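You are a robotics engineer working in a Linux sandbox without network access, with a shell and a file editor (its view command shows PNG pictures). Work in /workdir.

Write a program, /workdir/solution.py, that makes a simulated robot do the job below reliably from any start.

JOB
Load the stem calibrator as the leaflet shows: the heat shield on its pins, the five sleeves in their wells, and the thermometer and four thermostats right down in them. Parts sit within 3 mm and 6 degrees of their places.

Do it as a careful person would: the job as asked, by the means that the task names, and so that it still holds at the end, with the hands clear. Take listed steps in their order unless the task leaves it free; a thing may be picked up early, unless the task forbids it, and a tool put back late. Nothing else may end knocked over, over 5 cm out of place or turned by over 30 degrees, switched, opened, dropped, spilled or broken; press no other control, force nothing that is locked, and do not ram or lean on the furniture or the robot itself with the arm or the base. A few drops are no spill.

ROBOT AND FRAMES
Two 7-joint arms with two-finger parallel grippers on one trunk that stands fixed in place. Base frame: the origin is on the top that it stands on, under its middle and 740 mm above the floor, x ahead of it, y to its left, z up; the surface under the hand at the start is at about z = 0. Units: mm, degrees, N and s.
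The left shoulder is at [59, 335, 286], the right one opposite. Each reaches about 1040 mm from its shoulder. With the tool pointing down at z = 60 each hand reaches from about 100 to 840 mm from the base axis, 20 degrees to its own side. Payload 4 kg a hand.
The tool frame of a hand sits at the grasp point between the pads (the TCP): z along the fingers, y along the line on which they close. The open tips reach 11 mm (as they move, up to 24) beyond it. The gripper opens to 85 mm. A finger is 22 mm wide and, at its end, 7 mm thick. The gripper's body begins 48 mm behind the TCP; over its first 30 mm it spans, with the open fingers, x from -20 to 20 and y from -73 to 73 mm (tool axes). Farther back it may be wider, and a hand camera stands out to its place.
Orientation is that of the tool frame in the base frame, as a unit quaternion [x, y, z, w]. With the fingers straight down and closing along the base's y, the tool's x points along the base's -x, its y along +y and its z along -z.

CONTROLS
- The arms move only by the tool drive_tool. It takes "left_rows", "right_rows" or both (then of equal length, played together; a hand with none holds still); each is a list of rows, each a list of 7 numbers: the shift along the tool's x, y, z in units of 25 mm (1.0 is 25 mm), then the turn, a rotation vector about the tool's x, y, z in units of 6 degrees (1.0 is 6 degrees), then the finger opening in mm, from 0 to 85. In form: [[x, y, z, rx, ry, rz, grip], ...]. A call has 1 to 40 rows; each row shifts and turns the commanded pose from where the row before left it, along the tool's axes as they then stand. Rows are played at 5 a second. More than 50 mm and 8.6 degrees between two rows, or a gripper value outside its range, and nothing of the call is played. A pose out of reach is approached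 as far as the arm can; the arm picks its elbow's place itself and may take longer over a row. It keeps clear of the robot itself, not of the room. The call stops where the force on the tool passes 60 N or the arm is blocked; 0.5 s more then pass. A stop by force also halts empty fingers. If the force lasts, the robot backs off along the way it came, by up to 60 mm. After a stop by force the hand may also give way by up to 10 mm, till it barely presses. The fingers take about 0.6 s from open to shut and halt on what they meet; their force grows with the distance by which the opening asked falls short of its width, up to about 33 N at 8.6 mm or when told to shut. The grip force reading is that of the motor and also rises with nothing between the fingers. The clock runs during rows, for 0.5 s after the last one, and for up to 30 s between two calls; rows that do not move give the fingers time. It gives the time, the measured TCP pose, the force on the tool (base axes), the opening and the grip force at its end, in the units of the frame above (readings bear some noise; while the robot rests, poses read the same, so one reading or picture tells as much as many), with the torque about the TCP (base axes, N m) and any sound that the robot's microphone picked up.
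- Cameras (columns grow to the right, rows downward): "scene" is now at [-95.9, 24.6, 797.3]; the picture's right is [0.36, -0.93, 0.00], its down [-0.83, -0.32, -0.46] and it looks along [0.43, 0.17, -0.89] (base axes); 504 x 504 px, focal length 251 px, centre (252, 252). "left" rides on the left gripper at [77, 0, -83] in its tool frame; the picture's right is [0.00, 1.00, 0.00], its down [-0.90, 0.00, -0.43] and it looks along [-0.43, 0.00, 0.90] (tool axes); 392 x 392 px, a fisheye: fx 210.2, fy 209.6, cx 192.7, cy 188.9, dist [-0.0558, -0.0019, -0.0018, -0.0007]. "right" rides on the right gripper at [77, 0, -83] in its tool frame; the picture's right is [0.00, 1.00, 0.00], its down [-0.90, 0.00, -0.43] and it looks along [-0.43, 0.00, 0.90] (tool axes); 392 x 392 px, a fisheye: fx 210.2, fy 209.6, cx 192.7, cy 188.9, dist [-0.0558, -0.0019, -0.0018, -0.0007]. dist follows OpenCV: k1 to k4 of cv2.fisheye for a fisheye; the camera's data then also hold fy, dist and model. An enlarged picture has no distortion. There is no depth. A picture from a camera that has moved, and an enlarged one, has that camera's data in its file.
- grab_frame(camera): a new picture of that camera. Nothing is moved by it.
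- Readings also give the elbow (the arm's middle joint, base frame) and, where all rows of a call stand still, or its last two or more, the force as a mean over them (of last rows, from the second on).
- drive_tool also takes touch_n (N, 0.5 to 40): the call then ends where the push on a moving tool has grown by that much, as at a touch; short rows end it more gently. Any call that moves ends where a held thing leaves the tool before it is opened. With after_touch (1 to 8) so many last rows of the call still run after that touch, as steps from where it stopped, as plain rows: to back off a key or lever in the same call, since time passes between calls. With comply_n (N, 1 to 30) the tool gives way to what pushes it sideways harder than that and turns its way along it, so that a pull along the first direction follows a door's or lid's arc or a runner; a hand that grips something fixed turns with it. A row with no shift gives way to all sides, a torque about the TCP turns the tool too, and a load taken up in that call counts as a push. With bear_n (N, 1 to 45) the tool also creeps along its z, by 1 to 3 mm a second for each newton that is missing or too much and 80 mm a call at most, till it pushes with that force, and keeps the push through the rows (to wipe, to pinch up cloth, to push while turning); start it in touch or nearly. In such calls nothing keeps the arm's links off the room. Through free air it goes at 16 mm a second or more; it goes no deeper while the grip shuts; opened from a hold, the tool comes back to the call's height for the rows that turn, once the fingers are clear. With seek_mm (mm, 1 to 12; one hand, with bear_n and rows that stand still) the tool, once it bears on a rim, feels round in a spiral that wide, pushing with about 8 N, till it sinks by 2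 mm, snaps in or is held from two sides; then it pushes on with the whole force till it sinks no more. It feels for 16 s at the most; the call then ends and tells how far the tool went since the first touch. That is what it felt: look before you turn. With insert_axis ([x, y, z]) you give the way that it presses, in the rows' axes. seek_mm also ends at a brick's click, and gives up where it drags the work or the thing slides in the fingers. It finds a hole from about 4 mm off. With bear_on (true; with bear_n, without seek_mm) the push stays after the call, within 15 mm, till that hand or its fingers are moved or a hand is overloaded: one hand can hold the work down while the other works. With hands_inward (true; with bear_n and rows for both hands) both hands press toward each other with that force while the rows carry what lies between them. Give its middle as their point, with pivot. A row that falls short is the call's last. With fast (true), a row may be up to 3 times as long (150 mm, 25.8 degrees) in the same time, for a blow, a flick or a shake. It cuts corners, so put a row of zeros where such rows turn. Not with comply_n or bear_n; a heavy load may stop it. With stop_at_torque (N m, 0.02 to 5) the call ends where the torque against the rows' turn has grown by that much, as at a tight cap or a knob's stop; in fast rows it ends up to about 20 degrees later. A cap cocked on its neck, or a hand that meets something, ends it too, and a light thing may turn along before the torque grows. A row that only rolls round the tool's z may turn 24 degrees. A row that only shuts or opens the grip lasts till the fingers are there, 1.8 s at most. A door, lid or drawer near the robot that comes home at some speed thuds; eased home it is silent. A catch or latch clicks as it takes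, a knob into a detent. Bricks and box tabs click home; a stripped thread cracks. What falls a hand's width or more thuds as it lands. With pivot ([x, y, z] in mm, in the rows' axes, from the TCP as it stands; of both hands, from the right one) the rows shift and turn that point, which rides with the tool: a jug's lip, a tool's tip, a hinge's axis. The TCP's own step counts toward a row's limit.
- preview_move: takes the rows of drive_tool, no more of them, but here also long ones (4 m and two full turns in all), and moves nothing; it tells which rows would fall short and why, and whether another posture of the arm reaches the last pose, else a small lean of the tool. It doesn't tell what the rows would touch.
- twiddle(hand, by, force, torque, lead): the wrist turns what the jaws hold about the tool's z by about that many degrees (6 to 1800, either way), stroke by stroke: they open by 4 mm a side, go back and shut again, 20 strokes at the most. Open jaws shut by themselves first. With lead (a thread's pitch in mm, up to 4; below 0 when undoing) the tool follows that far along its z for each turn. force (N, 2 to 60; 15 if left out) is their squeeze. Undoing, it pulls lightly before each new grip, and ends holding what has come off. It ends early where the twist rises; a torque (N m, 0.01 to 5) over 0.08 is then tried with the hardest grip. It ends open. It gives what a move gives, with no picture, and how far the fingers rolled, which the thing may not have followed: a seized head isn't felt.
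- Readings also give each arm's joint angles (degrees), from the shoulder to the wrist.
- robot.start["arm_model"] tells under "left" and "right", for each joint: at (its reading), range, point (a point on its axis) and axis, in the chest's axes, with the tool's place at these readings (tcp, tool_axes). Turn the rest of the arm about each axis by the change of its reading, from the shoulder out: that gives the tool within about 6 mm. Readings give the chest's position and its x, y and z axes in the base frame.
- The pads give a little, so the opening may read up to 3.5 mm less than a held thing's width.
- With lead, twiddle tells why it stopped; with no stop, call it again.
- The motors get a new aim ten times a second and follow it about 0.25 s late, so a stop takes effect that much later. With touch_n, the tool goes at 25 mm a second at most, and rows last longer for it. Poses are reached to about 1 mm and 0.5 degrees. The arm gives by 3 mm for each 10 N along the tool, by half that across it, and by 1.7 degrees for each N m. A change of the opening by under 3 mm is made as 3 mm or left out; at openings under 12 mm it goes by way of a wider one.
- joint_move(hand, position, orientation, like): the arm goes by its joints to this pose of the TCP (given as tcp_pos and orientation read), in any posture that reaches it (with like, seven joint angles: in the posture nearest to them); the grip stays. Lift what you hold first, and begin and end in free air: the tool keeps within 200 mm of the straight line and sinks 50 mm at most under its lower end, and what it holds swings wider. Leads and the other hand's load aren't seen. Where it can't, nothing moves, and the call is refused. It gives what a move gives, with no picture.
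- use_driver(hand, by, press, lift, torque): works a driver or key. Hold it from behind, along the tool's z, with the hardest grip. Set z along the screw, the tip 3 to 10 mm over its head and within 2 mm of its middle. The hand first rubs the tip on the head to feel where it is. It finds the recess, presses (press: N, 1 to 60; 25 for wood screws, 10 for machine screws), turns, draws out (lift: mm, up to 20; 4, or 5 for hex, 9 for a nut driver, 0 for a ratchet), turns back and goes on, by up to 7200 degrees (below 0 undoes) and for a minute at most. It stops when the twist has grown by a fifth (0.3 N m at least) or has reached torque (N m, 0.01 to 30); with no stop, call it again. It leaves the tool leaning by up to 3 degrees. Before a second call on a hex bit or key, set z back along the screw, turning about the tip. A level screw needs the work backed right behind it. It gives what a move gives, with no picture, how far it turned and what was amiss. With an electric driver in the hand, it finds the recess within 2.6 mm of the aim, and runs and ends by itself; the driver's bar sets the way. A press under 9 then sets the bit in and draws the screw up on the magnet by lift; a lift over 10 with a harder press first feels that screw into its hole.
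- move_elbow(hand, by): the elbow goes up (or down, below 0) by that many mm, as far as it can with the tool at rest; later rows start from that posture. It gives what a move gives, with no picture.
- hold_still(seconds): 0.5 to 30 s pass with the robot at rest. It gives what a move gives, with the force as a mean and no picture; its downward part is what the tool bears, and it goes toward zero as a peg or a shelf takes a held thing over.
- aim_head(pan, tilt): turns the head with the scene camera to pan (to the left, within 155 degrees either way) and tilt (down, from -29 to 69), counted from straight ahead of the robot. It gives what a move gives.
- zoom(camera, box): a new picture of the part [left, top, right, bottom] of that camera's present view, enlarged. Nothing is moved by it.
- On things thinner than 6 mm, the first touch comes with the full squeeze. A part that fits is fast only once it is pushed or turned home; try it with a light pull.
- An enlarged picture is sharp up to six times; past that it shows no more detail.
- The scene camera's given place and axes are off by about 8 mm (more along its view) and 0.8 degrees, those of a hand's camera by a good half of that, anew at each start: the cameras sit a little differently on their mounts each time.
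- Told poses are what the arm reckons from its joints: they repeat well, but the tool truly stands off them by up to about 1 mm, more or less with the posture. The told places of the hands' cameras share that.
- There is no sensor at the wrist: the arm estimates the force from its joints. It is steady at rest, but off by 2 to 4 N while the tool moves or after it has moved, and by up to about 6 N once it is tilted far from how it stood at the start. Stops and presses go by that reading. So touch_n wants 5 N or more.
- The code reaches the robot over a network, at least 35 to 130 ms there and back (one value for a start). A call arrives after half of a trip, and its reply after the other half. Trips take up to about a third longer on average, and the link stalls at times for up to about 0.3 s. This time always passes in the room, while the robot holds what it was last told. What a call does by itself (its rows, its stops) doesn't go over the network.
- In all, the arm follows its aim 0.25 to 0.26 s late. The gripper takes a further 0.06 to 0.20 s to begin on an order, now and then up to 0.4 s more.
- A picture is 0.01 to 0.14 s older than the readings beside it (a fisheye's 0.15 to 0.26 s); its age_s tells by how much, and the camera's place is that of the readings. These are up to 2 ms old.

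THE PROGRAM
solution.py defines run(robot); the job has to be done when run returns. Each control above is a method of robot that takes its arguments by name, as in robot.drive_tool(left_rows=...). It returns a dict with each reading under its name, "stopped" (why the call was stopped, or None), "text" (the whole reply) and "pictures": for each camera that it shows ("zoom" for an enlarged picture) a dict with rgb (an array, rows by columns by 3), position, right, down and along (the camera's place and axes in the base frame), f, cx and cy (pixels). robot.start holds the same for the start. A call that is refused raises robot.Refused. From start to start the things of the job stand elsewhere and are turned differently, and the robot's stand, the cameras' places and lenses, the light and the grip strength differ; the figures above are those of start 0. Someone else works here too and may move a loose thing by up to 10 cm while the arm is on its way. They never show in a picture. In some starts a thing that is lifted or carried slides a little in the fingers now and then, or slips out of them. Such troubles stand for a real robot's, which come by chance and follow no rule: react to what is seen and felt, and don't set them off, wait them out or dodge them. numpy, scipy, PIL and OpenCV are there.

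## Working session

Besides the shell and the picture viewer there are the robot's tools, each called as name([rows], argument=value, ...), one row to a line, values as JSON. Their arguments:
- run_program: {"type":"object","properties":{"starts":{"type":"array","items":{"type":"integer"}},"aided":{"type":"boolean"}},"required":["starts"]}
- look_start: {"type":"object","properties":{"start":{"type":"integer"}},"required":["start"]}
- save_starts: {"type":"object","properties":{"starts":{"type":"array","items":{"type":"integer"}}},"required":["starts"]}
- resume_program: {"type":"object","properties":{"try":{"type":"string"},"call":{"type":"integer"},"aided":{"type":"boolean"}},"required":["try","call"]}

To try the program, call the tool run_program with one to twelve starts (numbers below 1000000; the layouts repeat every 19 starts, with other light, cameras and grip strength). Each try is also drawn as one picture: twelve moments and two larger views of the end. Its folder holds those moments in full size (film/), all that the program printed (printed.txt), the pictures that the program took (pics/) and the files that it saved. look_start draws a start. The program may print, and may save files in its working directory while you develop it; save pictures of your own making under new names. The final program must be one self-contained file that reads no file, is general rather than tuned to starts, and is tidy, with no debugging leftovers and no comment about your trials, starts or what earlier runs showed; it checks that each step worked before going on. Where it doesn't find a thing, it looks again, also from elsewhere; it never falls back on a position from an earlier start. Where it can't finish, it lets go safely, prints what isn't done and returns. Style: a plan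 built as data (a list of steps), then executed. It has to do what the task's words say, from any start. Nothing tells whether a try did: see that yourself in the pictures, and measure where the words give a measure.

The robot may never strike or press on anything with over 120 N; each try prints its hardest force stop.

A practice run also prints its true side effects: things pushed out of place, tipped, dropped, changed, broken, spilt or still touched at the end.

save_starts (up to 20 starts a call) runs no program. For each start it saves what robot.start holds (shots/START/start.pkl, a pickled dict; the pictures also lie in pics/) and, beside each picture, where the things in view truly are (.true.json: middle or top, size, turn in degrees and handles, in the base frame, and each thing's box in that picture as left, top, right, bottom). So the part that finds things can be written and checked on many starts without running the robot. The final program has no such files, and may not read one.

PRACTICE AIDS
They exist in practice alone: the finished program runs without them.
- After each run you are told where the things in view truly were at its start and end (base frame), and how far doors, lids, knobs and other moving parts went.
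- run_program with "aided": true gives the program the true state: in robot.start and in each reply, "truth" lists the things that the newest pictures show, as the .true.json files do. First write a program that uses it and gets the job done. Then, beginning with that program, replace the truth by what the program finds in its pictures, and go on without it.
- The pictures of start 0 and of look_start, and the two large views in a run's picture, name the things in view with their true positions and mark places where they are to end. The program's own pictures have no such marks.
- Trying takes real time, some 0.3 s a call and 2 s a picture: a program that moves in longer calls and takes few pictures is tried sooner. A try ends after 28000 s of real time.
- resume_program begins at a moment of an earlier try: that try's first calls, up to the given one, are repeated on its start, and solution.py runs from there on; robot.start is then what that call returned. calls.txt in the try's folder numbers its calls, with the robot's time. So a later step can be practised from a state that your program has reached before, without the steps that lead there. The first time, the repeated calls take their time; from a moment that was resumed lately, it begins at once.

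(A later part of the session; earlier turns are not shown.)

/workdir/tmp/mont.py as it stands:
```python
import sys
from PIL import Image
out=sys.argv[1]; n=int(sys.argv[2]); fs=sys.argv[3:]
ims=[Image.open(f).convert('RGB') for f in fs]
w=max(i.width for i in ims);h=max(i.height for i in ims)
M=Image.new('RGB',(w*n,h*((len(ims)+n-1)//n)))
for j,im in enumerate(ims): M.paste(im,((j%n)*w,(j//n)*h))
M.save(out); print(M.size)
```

View /workdir/tmp/a.png

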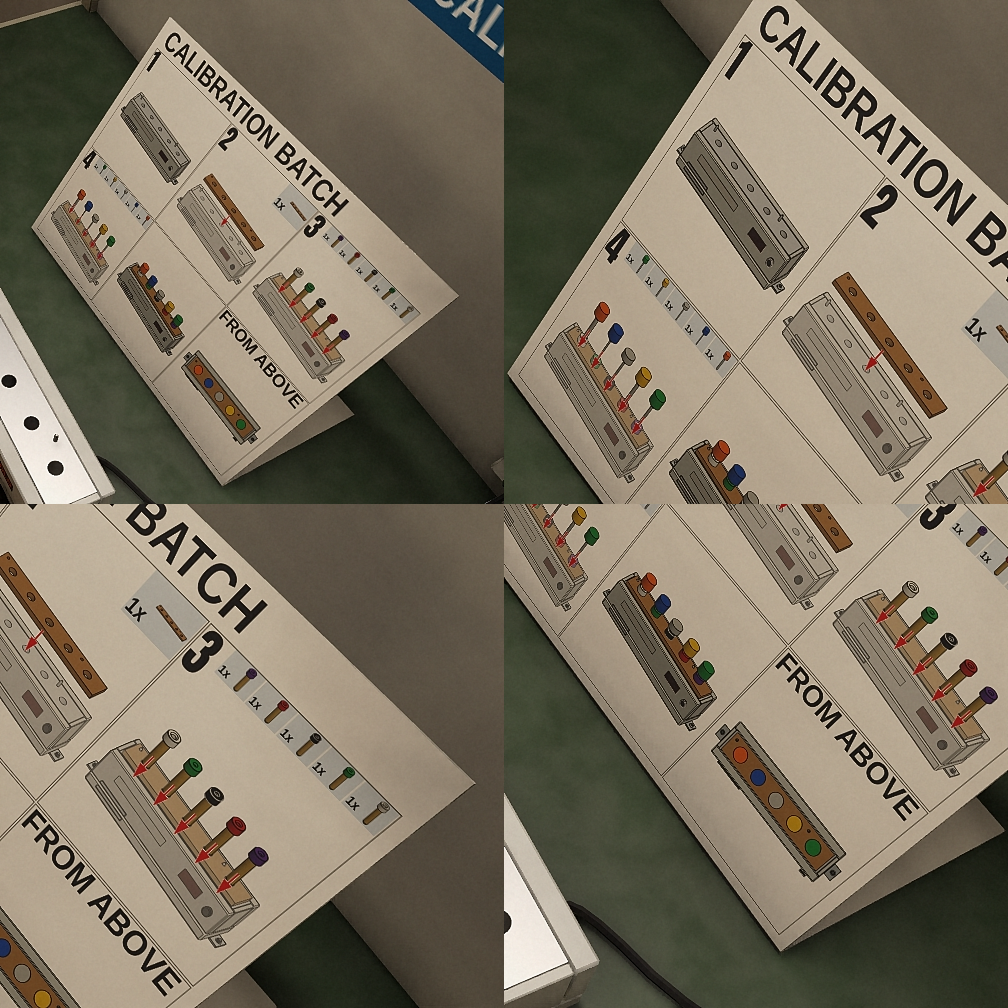

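View /workdir/tmp/b.png

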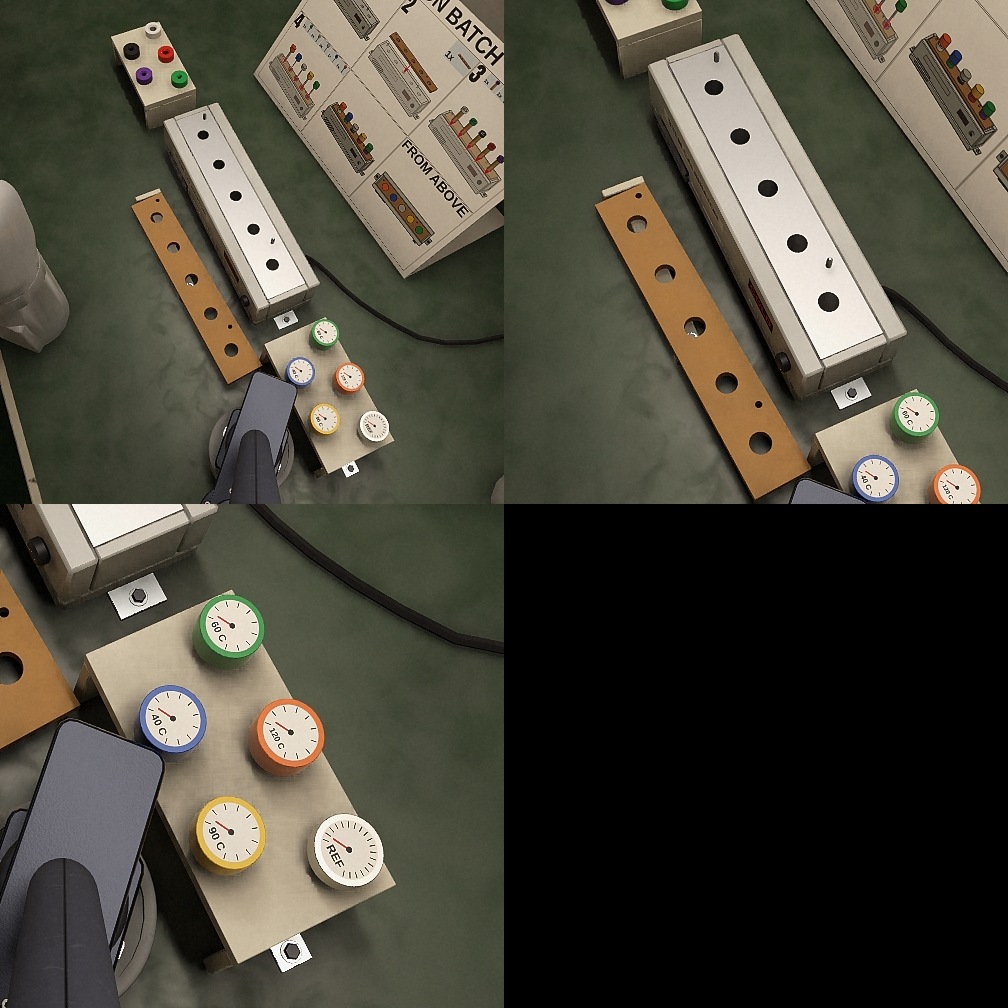

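View /workdir/runs/003_start0/film.png

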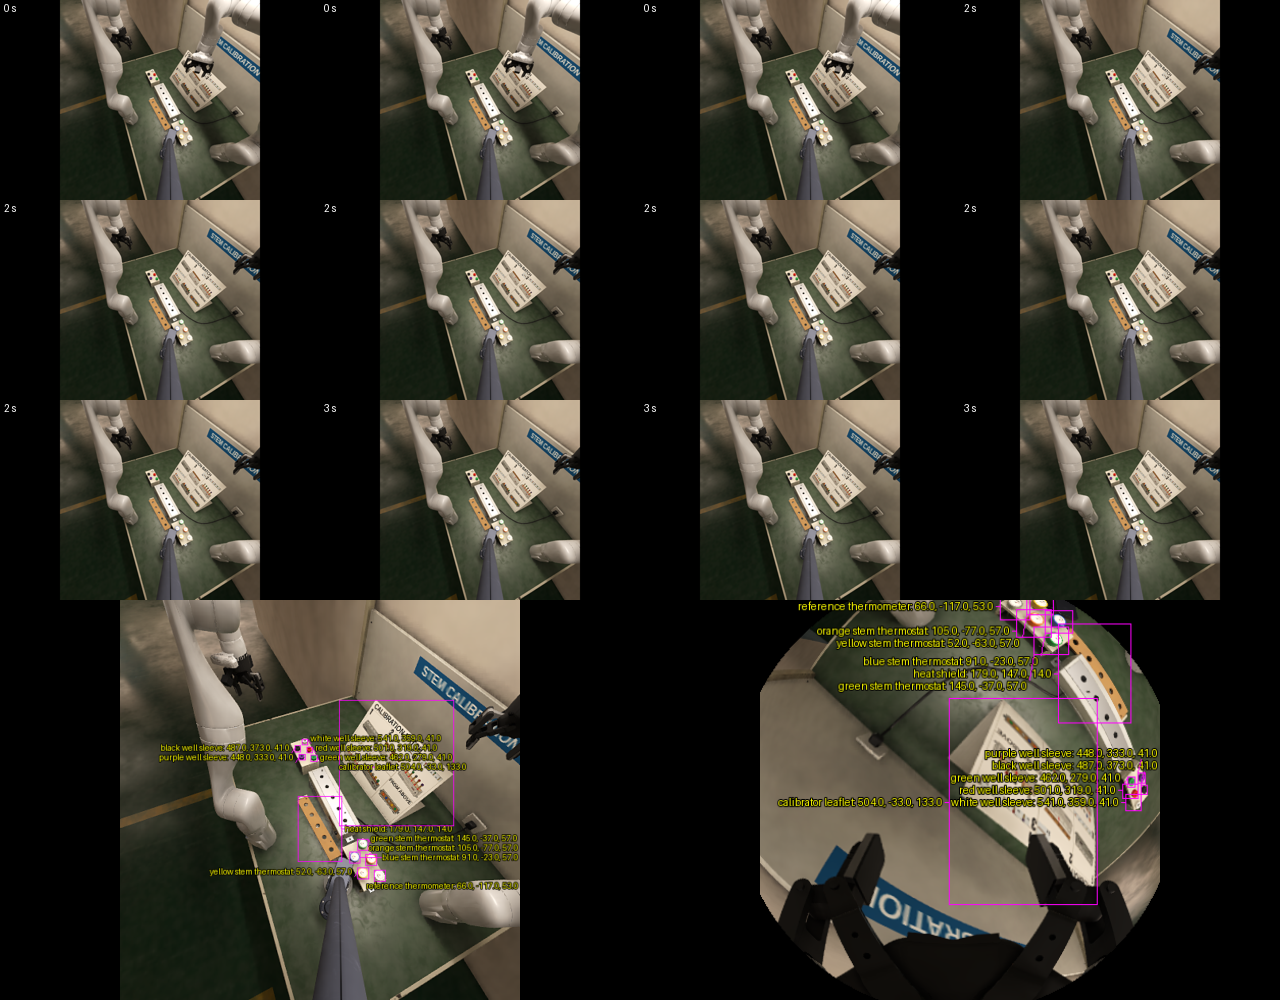

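```bash
cd /workdir; cat > solution.py <<'E'
import numpy as np
def run(robot):
    r=robot.drive_tool(right_rows=[[0.5,-1.5,-0.5,0,0,0,85]]*7)
    c=robot.start['pictures']['scene']
    def px(p):
        d=np.array(p)-c['position']; z=d@c['along']
        return c['cx']+c['f']*(d@c['right'])/z, c['cy']+c['f']*(d@c['down'])/z, c['f']/z
    T={t['name']:t for t in robot.start['truth']['things']} if isinstance(robot.start['truth'],dict) else {t['name']:t for t in robot.start['truth']}
    u,v,s=px(T['calibrator leaflet']['centre']); h=230*s
    robot.zoom(camera='scene',box=[int(u-h),int(v-h),int(u+h),int(v+h)])
    u,v,s=px([220,150,30]); h=230*s
    robot.zoom(camera='scene',box=[int(u-h),int(v-h),int(u+h),int(v+h)])
E
```

```text
(no output)
```

run_program(starts=[1,2,3,4,11,13,14,18,19,20,1007,55555], aided=true)

```text
start 1: the program ran to its end; ended at 3 s after 3 calls; force stops 0; side effects: none; picture: runs/004_start1/film.png
truly, at the start (base frame, mm): heat shield middle [158.0, 147.0, 14.0], turned -133.0 degrees; green well sleeve middle [426.0, 244.0, 41.0], turned -135.0 degrees; white well sleeve middle [506.0, 323.0, 41.0], turned -135.0 degrees; red well sleeve middle [466.0, 284.0, 41.0], turned -135.0 degrees; black well sleeve middle [452.0, 337.0, 41.0], turned -135.0 degrees; purple well sleeve middle [412.0, 298.0, 41.0], turned -135.0 degrees; reference thermometer middle [30.0, -152.0, 53.0], turned -135.0 degrees; orange stem thermostat middle [70.0, -112.0, 57.0], turned -135.0 degrees; yellow stem thermostat middle [16.0, -98.0, 57.0], turned -135.0 degrees; blue stem thermostat middle [56.0, -59.0, 57.0], turned -135.0 degrees; green stem thermostat middle [110.0, -73.0, 57.0], turned -135.0 degrees; calibrator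 leaflet middle [423.0, -88.0, 133.0], turned -118.0 degrees
truly, at the end (base frame, mm): heat shield middle [158.0, 147.0, 14.0], turned -133.0 degrees; green well sleeve middle [426.0, 244.0, 41.0], turned -135.0 degrees; white well sleeve middle [506.0, 323.0, 41.0], turned -135.0 degrees; red well sleeve middle [466.0, 284.0, 41.0], turned -135.0 degrees; black well sleeve middle [452.0, 337.0, 41.0], turned -135.0 degrees; purple well sleeve middle [412.0, 298.0, 41.0], turned -135.0 degrees; reference thermometer middle [30.0, -152.0, 53.0], turned -135.0 degrees; orange stem thermostat middle [70.0, -112.0, 57.0], turned -135.0 degrees; yellow stem thermostat middle [16.0, -98.0, 57.0], turned -135.0 degrees; blue stem thermostat middle [56.0, -59.0, 57.0], turned -135.0 degrees; green stem thermostat middle [110.0, -73.0, 57.0], turned -135.0 degrees; calibrator leaflet middle [423.0, -88.0, 133.0], turned -118.0 degrees

start 2: the program ran to its end; ended at 3 s after 3 calls; force stops 0; side effects: none; picture: runs/004_start2/film.png
truly, at the start (base frame, mm): heat shield middle [186.0, 218.0, 11.0], turned -147.0 degrees; green well sleeve middle [426.0, 244.0, 41.0], turned -135.0 degrees; white well sleeve middle [506.0, 323.0, 41.0], turned -135.0 degrees; red well sleeve middle [466.0, 284.0, 41.0], turned -135.0 degrees; black well sleeve middle [452.0, 337.0, 41.0], turned -135.0 degrees; purple well sleeve middle [412.0, 298.0, 41.0], turned -135.0 degrees; reference thermometer middle [30.0, -152.0, 53.0], turned -135.0 degrees; orange stem thermostat middle [70.0, -112.0, 57.0], turned -135.0 degrees; yellow stem thermostat middle [16.0, -98.0, 57.0], turned -135.0 degrees; blue stem thermostat middle [56.0, -59.0,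 57.0], turned -135.0 degrees; green stem thermostat middle [110.0, -73.0, 57.0], turned -135.0 degrees; calibrator leaflet middle [519.0, 5.0, 133.0], turned -127.0 degrees
truly, at the end (base frame, mm): heat shield middle [186.0, 218.0, 11.0], turned -147.0 degrees; green well sleeve middle [426.0, 244.0, 41.0], turned -135.0 degrees; white well sleeve middle [506.0, 323.0, 41.0], turned -135.0 degrees; red well sleeve middle [466.0, 284.0, 41.0], turned -135.0 degrees; black well sleeve middle [452.0, 337.0, 41.0], turned -135.0 degrees; purple well sleeve middle [412.0, 298.0, 41.0], turned -135.0 degrees; reference thermometer middle [30.0, -152.0, 53.0], turned -135.0 degrees; orange stem thermostat middle [70.0, -112.0, 57.0], turned -135.0 degrees; yellow stem thermostat middle [16.0, -98.0, 57.0], turned -135.0 degrees; blue stem thermostat middle [56.0, -59.0, 57.0], turned -135.0 degrees; green stem thermostat middle [110.0, -73.0, 57.0], turned -135.0 degrees

start 3: the program ran to its end; ended at 2 s after 3 calls; force stops 0; side effects: none; picture: runs/004_start3/film.png
truly, at the start (base frame, mm): heat shield middle [140.0, 165.0, 11.0], turned -117.0 degrees; green well sleeve middle [426.0, 244.0, 41.0], turned -135.0 degrees; white well sleeve middle [506.0, 323.0, 41.0], turned -135.0 degrees; red well sleeve middle [466.0, 284.0, 41.0], turned -135.0 degrees; black well sleeve middle [452.0, 337.0, 41.0], turned -135.0 degrees; purple well sleeve middle [412.0, 298.0, 41.0], turned -135.0 degrees; reference thermometer middle [30.0, -152.0, 53.0], turned -135.0 degrees; orange stem thermostat middle [70.0, -112.0, 57.0], turned -135.0 degrees; yellow stem thermostat middle [16.0, -98.0, 57.0], turned -135.0 degrees; blue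 stem thermostat middle [56.0, -59.0, 57.0], turned -135.0 degrees; green stem thermostat middle [110.0, -73.0, 57.0], turned -135.0 degrees; calibrator leaflet middle [487.0, -25.0, 133.0], turned -154.0 degrees
truly, at the end (base frame, mm): heat shield middle [140.0, 165.0, 11.0], turned -117.0 degrees; green well sleeve middle [426.0, 244.0, 41.0], turned -135.0 degrees; white well sleeve middle [506.0, 323.0, 41.0], turned -135.0 degrees; red well sleeve middle [466.0, 284.0, 41.0], turned -135.0 degrees; black well sleeve middle [452.0, 337.0, 41.0], turned -135.0 degrees; purple well sleeve middle [412.0, 298.0, 41.0], turned -135.0 degrees; reference thermometer middle [30.0, -152.0, 53.0], turned -135.0 degrees; orange stem thermostat middle [70.0, -112.0, 57.0], turned -135.0 degrees; yellow stem thermostat middle [16.0, -98.0, 57.0], turned -135.0 degrees; blue stem thermostat middle [56.0, -59.0, 57.0], turned -135.0 degrees; green stem thermostat middle [110.0, -73.0, 57.0], turned -135.0 degrees; calibrator leaflet middle [487.0, -25.0, 133.0], turned -154.0 degrees

start 4: the program ran to its end; ended at 3 s after 3 calls; force stops 0; side effects: none; picture: runs/004_start4/film.png
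truly, at the start (base frame, mm): heat shield middle [137.0, 167.0, 10.0], turned -137.0 degrees; green well sleeve middle [426.0, 244.0, 41.0], turned -135.0 degrees; white well sleeve middle [506.0, 323.0, 41.0], turned -135.0 degrees; red well sleeve middle [466.0, 284.0, 41.0], turned -135.0 degrees; black well sleeve middle [452.0, 337.0, 41.0], turned -135.0 degrees; purple well sleeve middle [412.0, 298.0, 41.0], turned -135.0 degrees; reference thermometer middle [30.0, -152.0, 53.0], turned -135.0 degrees; orange stem thermostat middle [70.0, -112.0, 57.0], turned -135.0 degrees; yellow stem thermostat middle [16.0, -98.0, 57.0], turned -135.0 degrees; blue stem thermostat middle [56.0, -59.0, 57.0], turned -135.0 degrees; green stem thermostat middle [110.0, -73.0, 57.0], turned -135.0 degrees; calibrator leaflet middle [438.0, -132.0, 133.0], turned -150.0 degrees
truly, at the end (base frame, mm): heat shield middle [137.0, 167.0, 10.0], turned -137.0 degrees; green well sleeve middle [426.0, 244.0, 41.0], turned -135.0 degrees; white well sleeve middle [506.0, 323.0, 41.0], turned -135.0 degrees; red well sleeve middle [466.0, 284.0, 41.0], turned -135.0 degrees; black well sleeve middle [452.0, 337.0, 41.0], turned -135.0 degrees; purple well sleeve middle [412.0, 298.0, 41.0], turned -135.0 degrees; reference thermometer middle [30.0, -152.0, 53.0], turned -135.0 degrees; orange stem thermostat middle [70.0, -112.0, 57.0], turned -135.0 degrees; yellow stem thermostat middle [16.0, -98.0, 57.0], turned -135.0 degrees; blue stem thermostat middle [56.0, -59.0, 57.0], turned -135.0 degrees; green stem thermostat middle [110.0, -73.0, 57.0], turned -135.0 degrees; calibrator leaflet middle [438.0, -132.0, 133.0], turned -150.0 degrees

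start 11: the program ran to its end; ended at 3 s after 3 calls; force stops 0; side effects: none; picture: runs/004_start11/film.png
truly, at the start (base frame, mm): heat shield middle [199.0, 219.0, 12.0], turned -144.0 degrees; green well sleeve middle [426.0, 244.0, 41.0], turned -135.0 degrees; white well sleeve middle [506.0, 323.0, 41.0], turned -135.0 degrees; red well sleeve middle [466.0, 284.0, 41.0], turned -135.0 degrees; black well sleeve middle [452.0, 337.0, 41.0], turned -135.0 degrees; purple well sleeve middle [412.0, 298.0, 41.0], turned -135.0 degrees; reference thermometer middle [30.0, -152.0, 53.0], turned -135.0 degrees; orange stem thermostat middle [70.0, -112.0, 57.0], turned -135.0 degrees; yellow stem thermostat middle [16.0, -98.0, 57.0], turned -135.0 degrees; blue stem thermostat middle [56.0, -59.0, 57.0], turned -135.0 degrees; green stem thermostat middle [110.0, -73.0, 57.0], turned -135.0 degrees; calibrator leaflet middle [465.0, 16.0, 133.0], turned -134.0 degrees
truly, at the end (base frame, mm): heat shield middle [199.0, 219.0, 12.0], turned -144.0 degrees; green well sleeve middle [426.0, 244.0, 41.0], turned -135.0 degrees; white well sleeve middle [506.0, 323.0, 41.0], turned -135.0 degrees; red well sleeve middle [466.0, 284.0, 41.0], turned -135.0 degrees; black well sleeve middle [452.0, 337.0, 41.0], turned -135.0 degrees; purple well sleeve middle [412.0, 298.0, 41.0], turned -135.0 degrees; reference thermometer middle [30.0, -152.0, 53.0], turned -135.0 degrees; orange stem thermostat middle [70.0, -112.0, 57.0], turned -135.0 degrees; yellow stem thermostat middle [16.0, -98.0, 57.0], turned -135.0 degrees; blue stem thermostat middle [56.0, -59.0, 57.0], turned -135.0 degrees; green stem thermostat middle [110.0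, -73.0, 57.0], turned -135.0 degrees; calibrator leaflet middle [465.0, 16.0, 133.0], turned -134.0 degrees

start 13: the program ran to its end; ended at 3 s after 3 calls; force stops 0; side effects: none; picture: runs/004_start13/film.png
truly, at the start (base frame, mm): heat shield middle [147.0, 152.0, 14.0], turned -127.0 degrees; green well sleeve middle [426.0, 244.0, 41.0], turned -135.0 degrees; white well sleeve middle [506.0, 323.0, 41.0], turned -135.0 degrees; red well sleeve middle [466.0, 284.0, 41.0], turned -135.0 degrees; black well sleeve middle [452.0, 337.0, 41.0], turned -135.0 degrees; purple well sleeve middle [412.0, 298.0, 41.0], turned -135.0 degrees; reference thermometer middle [30.0, -152.0, 53.0], turned -135.0 degrees; orange stem thermostat middle [70.0, -112.0, 57.0], turned -135.0 degrees; yellow stem thermostat middle [16.0, -98.0, 57.0], turned -135.0 degrees; blue stem thermostat middle [56.0, -59.0, 57.0], turned -135.0 degrees; green stem thermostat middle [110.0, -73.0, 57.0], turned -135.0 degrees; calibrator leaflet middle [491.0, 25.0, 133.0], turned -125.0 degrees
truly, at the end (base frame, mm): heat shield middle [147.0, 152.0, 14.0], turned -127.0 degrees; green well sleeve middle [426.0, 244.0, 41.0], turned -135.0 degrees; white well sleeve middle [506.0, 323.0, 41.0], turned -135.0 degrees; red well sleeve middle [466.0, 284.0, 41.0], turned -135.0 degrees; black well sleeve middle [452.0, 337.0, 41.0], turned -135.0 degrees; purple well sleeve middle [412.0, 298.0, 41.0], turned -135.0 degrees; reference thermometer middle [30.0, -152.0, 53.0], turned -135.0 degrees; orange stem thermostat middle [70.0, -112.0, 57.0], turned -135.0 degrees; yellow stem thermostat middle [16.0, -98.0, 57.0], turned -135.0 degrees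; blue stem thermostat middle [56.0, -59.0, 57.0], turned -135.0 degrees; green stem thermostat middle [110.0, -73.0, 57.0], turned -135.0 degrees; calibrator leaflet middle [491.0, 25.0, 133.0], turned -125.0 degrees

start 14: the program ran to its end; ended at 3 s after 3 calls; force stops 0; side effects: none; picture: runs/004_start14/film.png
truly, at the start (base frame, mm): heat shield middle [202.0, 218.0, 12.0], turned -157.0 degrees; green well sleeve middle [426.0, 244.0, 41.0], turned -135.0 degrees; white well sleeve middle [506.0, 323.0, 41.0], turned -135.0 degrees; red well sleeve middle [466.0, 284.0, 41.0], turned -135.0 degrees; black well sleeve middle [452.0, 337.0, 41.0], turned -135.0 degrees; purple well sleeve middle [412.0, 298.0, 41.0], turned -135.0 degrees; reference thermometer middle [30.0, -152.0, 53.0], turned -135.0 degrees; orange stem thermostat middle [70.0, -112.0, 57.0], turned -135.0 degrees; yellow stem thermostat middle [16.0, -98.0, 57.0], turned -135.0 degrees; blue stem thermostat middle [56.0, -59.0, 57.0], turned -135.0 degrees; green stem thermostat middle [110.0, -73.0, 57.0], turned -135.0 degrees; calibrator leaflet middle [429.0, -81.0, 133.0], turned -123.0 degrees
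truly, at the end (base frame, mm): heat shield middle [202.0, 218.0, 12.0], turned -157.0 degrees; green well sleeve middle [426.0, 244.0, 41.0], turned -135.0 degrees; white well sleeve middle [506.0, 323.0, 41.0], turned -135.0 degrees; red well sleeve middle [466.0, 284.0, 41.0], turned -135.0 degrees; black well sleeve middle [452.0, 337.0, 41.0], turned -135.0 degrees; purple well sleeve middle [412.0, 298.0, 41.0], turned -135.0 degrees; reference thermometer middle [30.0, -152.0, 53.0], turned -135.0 degrees; orange stem thermostat middle [70.0, -112.0, 57.0], turned -135.0 degrees; yellow stem thermostat middle [16.0, -98.0, 57.0], turned -135.0 degrees; blue stem thermostat middle [56.0, -59.0, 57.0], turned -135.0 degrees; green stem thermostat middle [110.0, -73.0, 57.0], turned -135.0 degrees; calibrator leaflet middle [429.0, -81.0, 133.0], turned -123.0 degrees

start 18: the program ran to its end; ended at 3 s after 3 calls; force stops 0; side effects: none; picture: runs/004_start18/film.png
truly, at the start (base frame, mm): heat shield middle [159.0, 197.0, 10.0], turned -154.0 degrees; green well sleeve middle [426.0, 244.0, 41.0], turned -135.0 degrees; white well sleeve middle [506.0, 323.0, 41.0], turned -135.0 degrees; red well sleeve middle [466.0, 284.0, 41.0], turned -135.0 degrees; black well sleeve middle [452.0, 337.0, 41.0], turned -135.0 degrees; purple well sleeve middle [412.0, 298.0, 41.0], turned -135.0 degrees; reference thermometer middle [30.0, -152.0, 53.0], turned -135.0 degrees; orange stem thermostat middle [70.0, -112.0, 57.0], turned -135.0 degrees; yellow stem thermostat middle [16.0, -98.0, 57.0], turned -135.0 degrees; blue stem thermostat middle [56.0, -59.0, 57.0], turned -135.0 degrees; green stem thermostat middle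 [110.0, -73.0, 57.0], turned -135.0 degrees; calibrator leaflet middle [511.0, -30.0, 133.0], turned -119.0 degrees
truly, at the end (base frame, mm): heat shield middle [159.0, 197.0, 10.0], turned -154.0 degrees; green well sleeve middle [426.0, 244.0, 41.0], turned -135.0 degrees; white well sleeve middle [506.0, 323.0, 41.0], turned -135.0 degrees; red well sleeve middle [466.0, 284.0, 41.0], turned -135.0 degrees; black well sleeve middle [452.0, 337.0, 41.0], turned -135.0 degrees; purple well sleeve middle [412.0, 298.0, 41.0], turned -135.0 degrees; reference thermometer middle [30.0, -152.0, 53.0], turned -135.0 degrees; orange stem thermostat middle [70.0, -112.0, 57.0], turned -135.0 degrees; yellow stem thermostat middle [16.0, -98.0, 57.0], turned -135.0 degrees; blue stem thermostat middle [56.0, -59.0, 57.0], turned -135.0 degrees; green stem thermostat middle [110.0, -73.0, 57.0], turned -135.0 degrees; calibrator leaflet middle [511.0, -30.0, 133.0], turned -119.0 degrees

start 19: the program ran to its end; ended at 3 s after 3 calls; force stops 0; side effects: none; picture: runs/004_start19/film.png
truly, at the start (base frame, mm): heat shield middle [179.0, 147.0, 14.0], turned -131.0 degrees; green well sleeve middle [462.0, 279.0, 41.0], turned -135.0 degrees; white well sleeve middle [541.0, 359.0, 41.0], turned -135.0 degrees; red well sleeve middle [501.0, 319.0, 41.0], turned -135.0 degrees; black well sleeve middle [487.0, 373.0, 41.0], turned -135.0 degrees; purple well sleeve middle [448.0, 333.0, 41.0], turned -135.0 degrees; reference thermometer middle [66.0, -117.0, 53.0], turned -135.0 degrees; orange stem thermostat middle [105.0, -77.0, 57.0], turned -135.0 degrees; yellow stem thermostat middle [52.0, -63.0, 57.0], turned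 -135.0 degrees; blue stem thermostat middle [91.0, -23.0, 57.0], turned -135.0 degrees; green stem thermostat middle [145.0, -37.0, 57.0], turned -135.0 degrees; calibrator leaflet middle [504.0, -33.0, 133.0], turned -131.0 degrees
truly, at the end (base frame, mm): heat shield middle [179.0, 147.0, 14.0], turned -131.0 degrees; green well sleeve middle [462.0, 279.0, 41.0], turned -135.0 degrees; white well sleeve middle [541.0, 359.0, 41.0], turned -135.0 degrees; red well sleeve middle [501.0, 319.0, 41.0], turned -135.0 degrees; black well sleeve middle [487.0, 373.0, 41.0], turned -135.0 degrees; purple well sleeve middle [448.0, 333.0, 41.0], turned -135.0 degrees; reference thermometer middle [66.0, -117.0, 53.0], turned -135.0 degrees; orange stem thermostat middle [105.0, -77.0, 57.0], turned -135.0 degrees; yellow stem thermostat middle [52.0, -63.0, 57.0], turned -135.0 degrees; blue stem thermostat middle [91.0, -23.0, 57.0], turned -135.0 degrees; green stem thermostat middle [145.0, -37.0, 57.0], turned -135.0 degrees

start 20: the program ran to its end; ended at 3 s after 3 calls; force stops 0; side effects: none; picture: runs/004_start20/film.png
truly, at the start (base frame, mm): heat shield middle [158.0, 147.0, 14.0], turned -133.0 degrees; green well sleeve middle [426.0, 244.0, 41.0], turned -135.0 degrees; white well sleeve middle [506.0, 323.0, 41.0], turned -135.0 degrees; red well sleeve middle [466.0, 284.0, 41.0], turned -135.0 degrees; black well sleeve middle [452.0, 337.0, 41.0], turned -135.0 degrees; purple well sleeve middle [412.0, 298.0, 41.0], turned -135.0 degrees; reference thermometer middle [30.0, -152.0, 53.0], turned -135.0 degrees; orange stem thermostat middle [70.0, -112.0, 57.0], turned -135.0 degrees; yellow stem thermostat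 middle [16.0, -98.0, 57.0], turned -135.0 degrees; blue stem thermostat middle [56.0, -59.0, 57.0], turned -135.0 degrees; green stem thermostat middle [110.0, -73.0, 57.0], turned -135.0 degrees; calibrator leaflet middle [423.0, -88.0, 133.0], turned -118.0 degrees
truly, at the end (base frame, mm): heat shield middle [158.0, 147.0, 14.0], turned -133.0 degrees; green well sleeve middle [426.0, 244.0, 41.0], turned -135.0 degrees; white well sleeve middle [506.0, 323.0, 41.0], turned -135.0 degrees; red well sleeve middle [466.0, 284.0, 41.0], turned -135.0 degrees; black well sleeve middle [452.0, 337.0, 41.0], turned -135.0 degrees; purple well sleeve middle [412.0, 298.0, 41.0], turned -135.0 degrees; reference thermometer middle [30.0, -152.0, 53.0], turned -135.0 degrees; orange stem thermostat middle [70.0, -112.0, 57.0], turned -135.0 degrees; yellow stem thermostat middle [16.0, -98.0, 57.0], turned -135.0 degrees; blue stem thermostat middle [56.0, -59.0, 57.0], turned -135.0 degrees; green stem thermostat middle [110.0, -73.0, 57.0], turned -135.0 degrees; calibrator leaflet middle [423.0, -88.0, 133.0], turned -118.0 degrees

start 1007: the program ran to its end; ended at 3 s after 3 calls; force stops 0; side effects: none; picture: runs/004_start1007/film.png
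truly, at the start (base frame, mm): heat shield middle [179.0, 147.0, 14.0], turned -131.0 degrees; green well sleeve middle [462.0, 279.0, 41.0], turned -135.0 degrees; white well sleeve middle [541.0, 359.0, 41.0], turned -135.0 degrees; red well sleeve middle [501.0, 319.0, 41.0], turned -135.0 degrees; black well sleeve middle [487.0, 373.0, 41.0], turned -135.0 degrees; purple well sleeve middle [448.0, 333.0, 41.0], turned -135.0 degrees; reference thermometer middle [66.0, -117.0, 53.0], turned -135.0 degrees; orange stem thermostat middle [105.0, -77.0, 57.0], turned -135.0 degrees; yellow stem thermostat middle [52.0, -63.0, 57.0], turned -135.0 degrees; blue stem thermostat middle [91.0, -23.0, 57.0], turned -135.0 degrees; green stem thermostat middle [145.0, -37.0, 57.0], turned -135.0 degrees; calibrator leaflet middle [504.0, -33.0, 133.0], turned -131.0 degrees
truly, at the end (base frame, mm): heat shield middle [179.0, 147.0, 14.0], turned -131.0 degrees; green well sleeve middle [462.0, 279.0, 41.0], turned -135.0 degrees; white well sleeve middle [541.0, 359.0, 41.0], turned -135.0 degrees; red well sleeve middle [501.0, 319.0, 41.0], turned -135.0 degrees; black well sleeve middle [487.0, 373.0, 41.0], turned -135.0 degrees; purple well sleeve middle [448.0, 333.0, 41.0], turned -135.0 degrees; reference thermometer middle [66.0, -117.0, 53.0], turned -135.0 degrees; orange stem thermostat middle [105.0, -77.0, 57.0], turned -135.0 degrees; yellow stem thermostat middle [52.0, -63.0, 57.0], turned -135.0 degrees; blue stem thermostat middle [91.0, -23.0, 57.0], turned -135.0 degrees; green stem thermostat middle [145.0, -37.0, 57.0], turned -135.0 degrees

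start 55555: the program ran to its end; ended at 3 s after 3 calls; force stops 0; side effects: none; picture: runs/004_start55555/film.png
truly, at the start (base frame, mm): heat shield middle [159.0, 197.0, 10.0], turned -154.0 degrees; green well sleeve middle [426.0, 244.0, 41.0], turned -135.0 degrees; white well sleeve middle [506.0, 323.0, 41.0], turned -135.0 degrees; red well sleeve middle [466.0, 284.0, 41.0], turned -135.0 degrees; black well sleeve middle [452.0, 337.0, 41.0], turned -135.0 degrees; purple well sleeve middle [412.0, 298.0, 41.0], turned -135.0 degrees; reference thermometer middle [30.0, -152.0, 53.0], turned -135.0 degrees; orange stem thermostat middle [70.0, -112.0, 57.0], turned -135.0 degrees; yellow stem thermostat middle [16.0, -98.0, 57.0], turned -135.0 degrees; blue stem thermostat middle [56.0, -59.0, 57.0], turned -135.0 degrees; green stem thermostat middle [110.0, -73.0, 57.0], turned -135.0 degrees; calibrator leaflet middle [511.0, -30.0, 133.0], turned -119.0 degrees
truly, at the end (base frame, mm): heat shield middle [159.0, 197.0, 10.0], turned -154.0 degrees; green well sleeve middle [426.0, 244.0, 41.0], turned -135.0 degrees; white well sleeve middle [506.0, 323.0, 41.0], turned -135.0 degrees; red well sleeve middle [466.0, 284.0, 41.0], turned -135.0 degrees; black well sleeve middle [452.0, 337.0, 41.0], turned -135.0 degrees; purple well sleeve middle [412.0, 298.0, 41.0], turned -135.0 degrees; reference thermometer middle [30.0, -152.0, 53.0], turned -135.0 degrees; orange stem thermostat middle [70.0, -112.0, 57.0], turned -135.0 degrees; yellow stem thermostat middle [16.0, -98.0, 57.0], turned -135.0 degrees; blue stem thermostat middle [56.0, -59.0, 57.0], turned -135.0 degrees; green stem thermostat middle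 [110.0, -73.0, 57.0], turned -135.0 degrees
```

```bash
cd /workdir; python3 tmp/mont.py tmp/a.png 4 runs/004_start*/pics/002_zoom.png; python3 tmp/mont.py tmp/b.png 4 runs/004_start*/pics/003_zoom.png; ls -d runs/004*
```

```text
(2016, 1512)
(2016, 1512)
runs/004_start1
runs/004_start1007
runs/004_start11
runs/004_start13
runs/004_start14
runs/004_start18
runs/004_start19
runs/004_start2
runs/004_start20
runs/004_start3
runs/004_start4
runs/004_start55555
```

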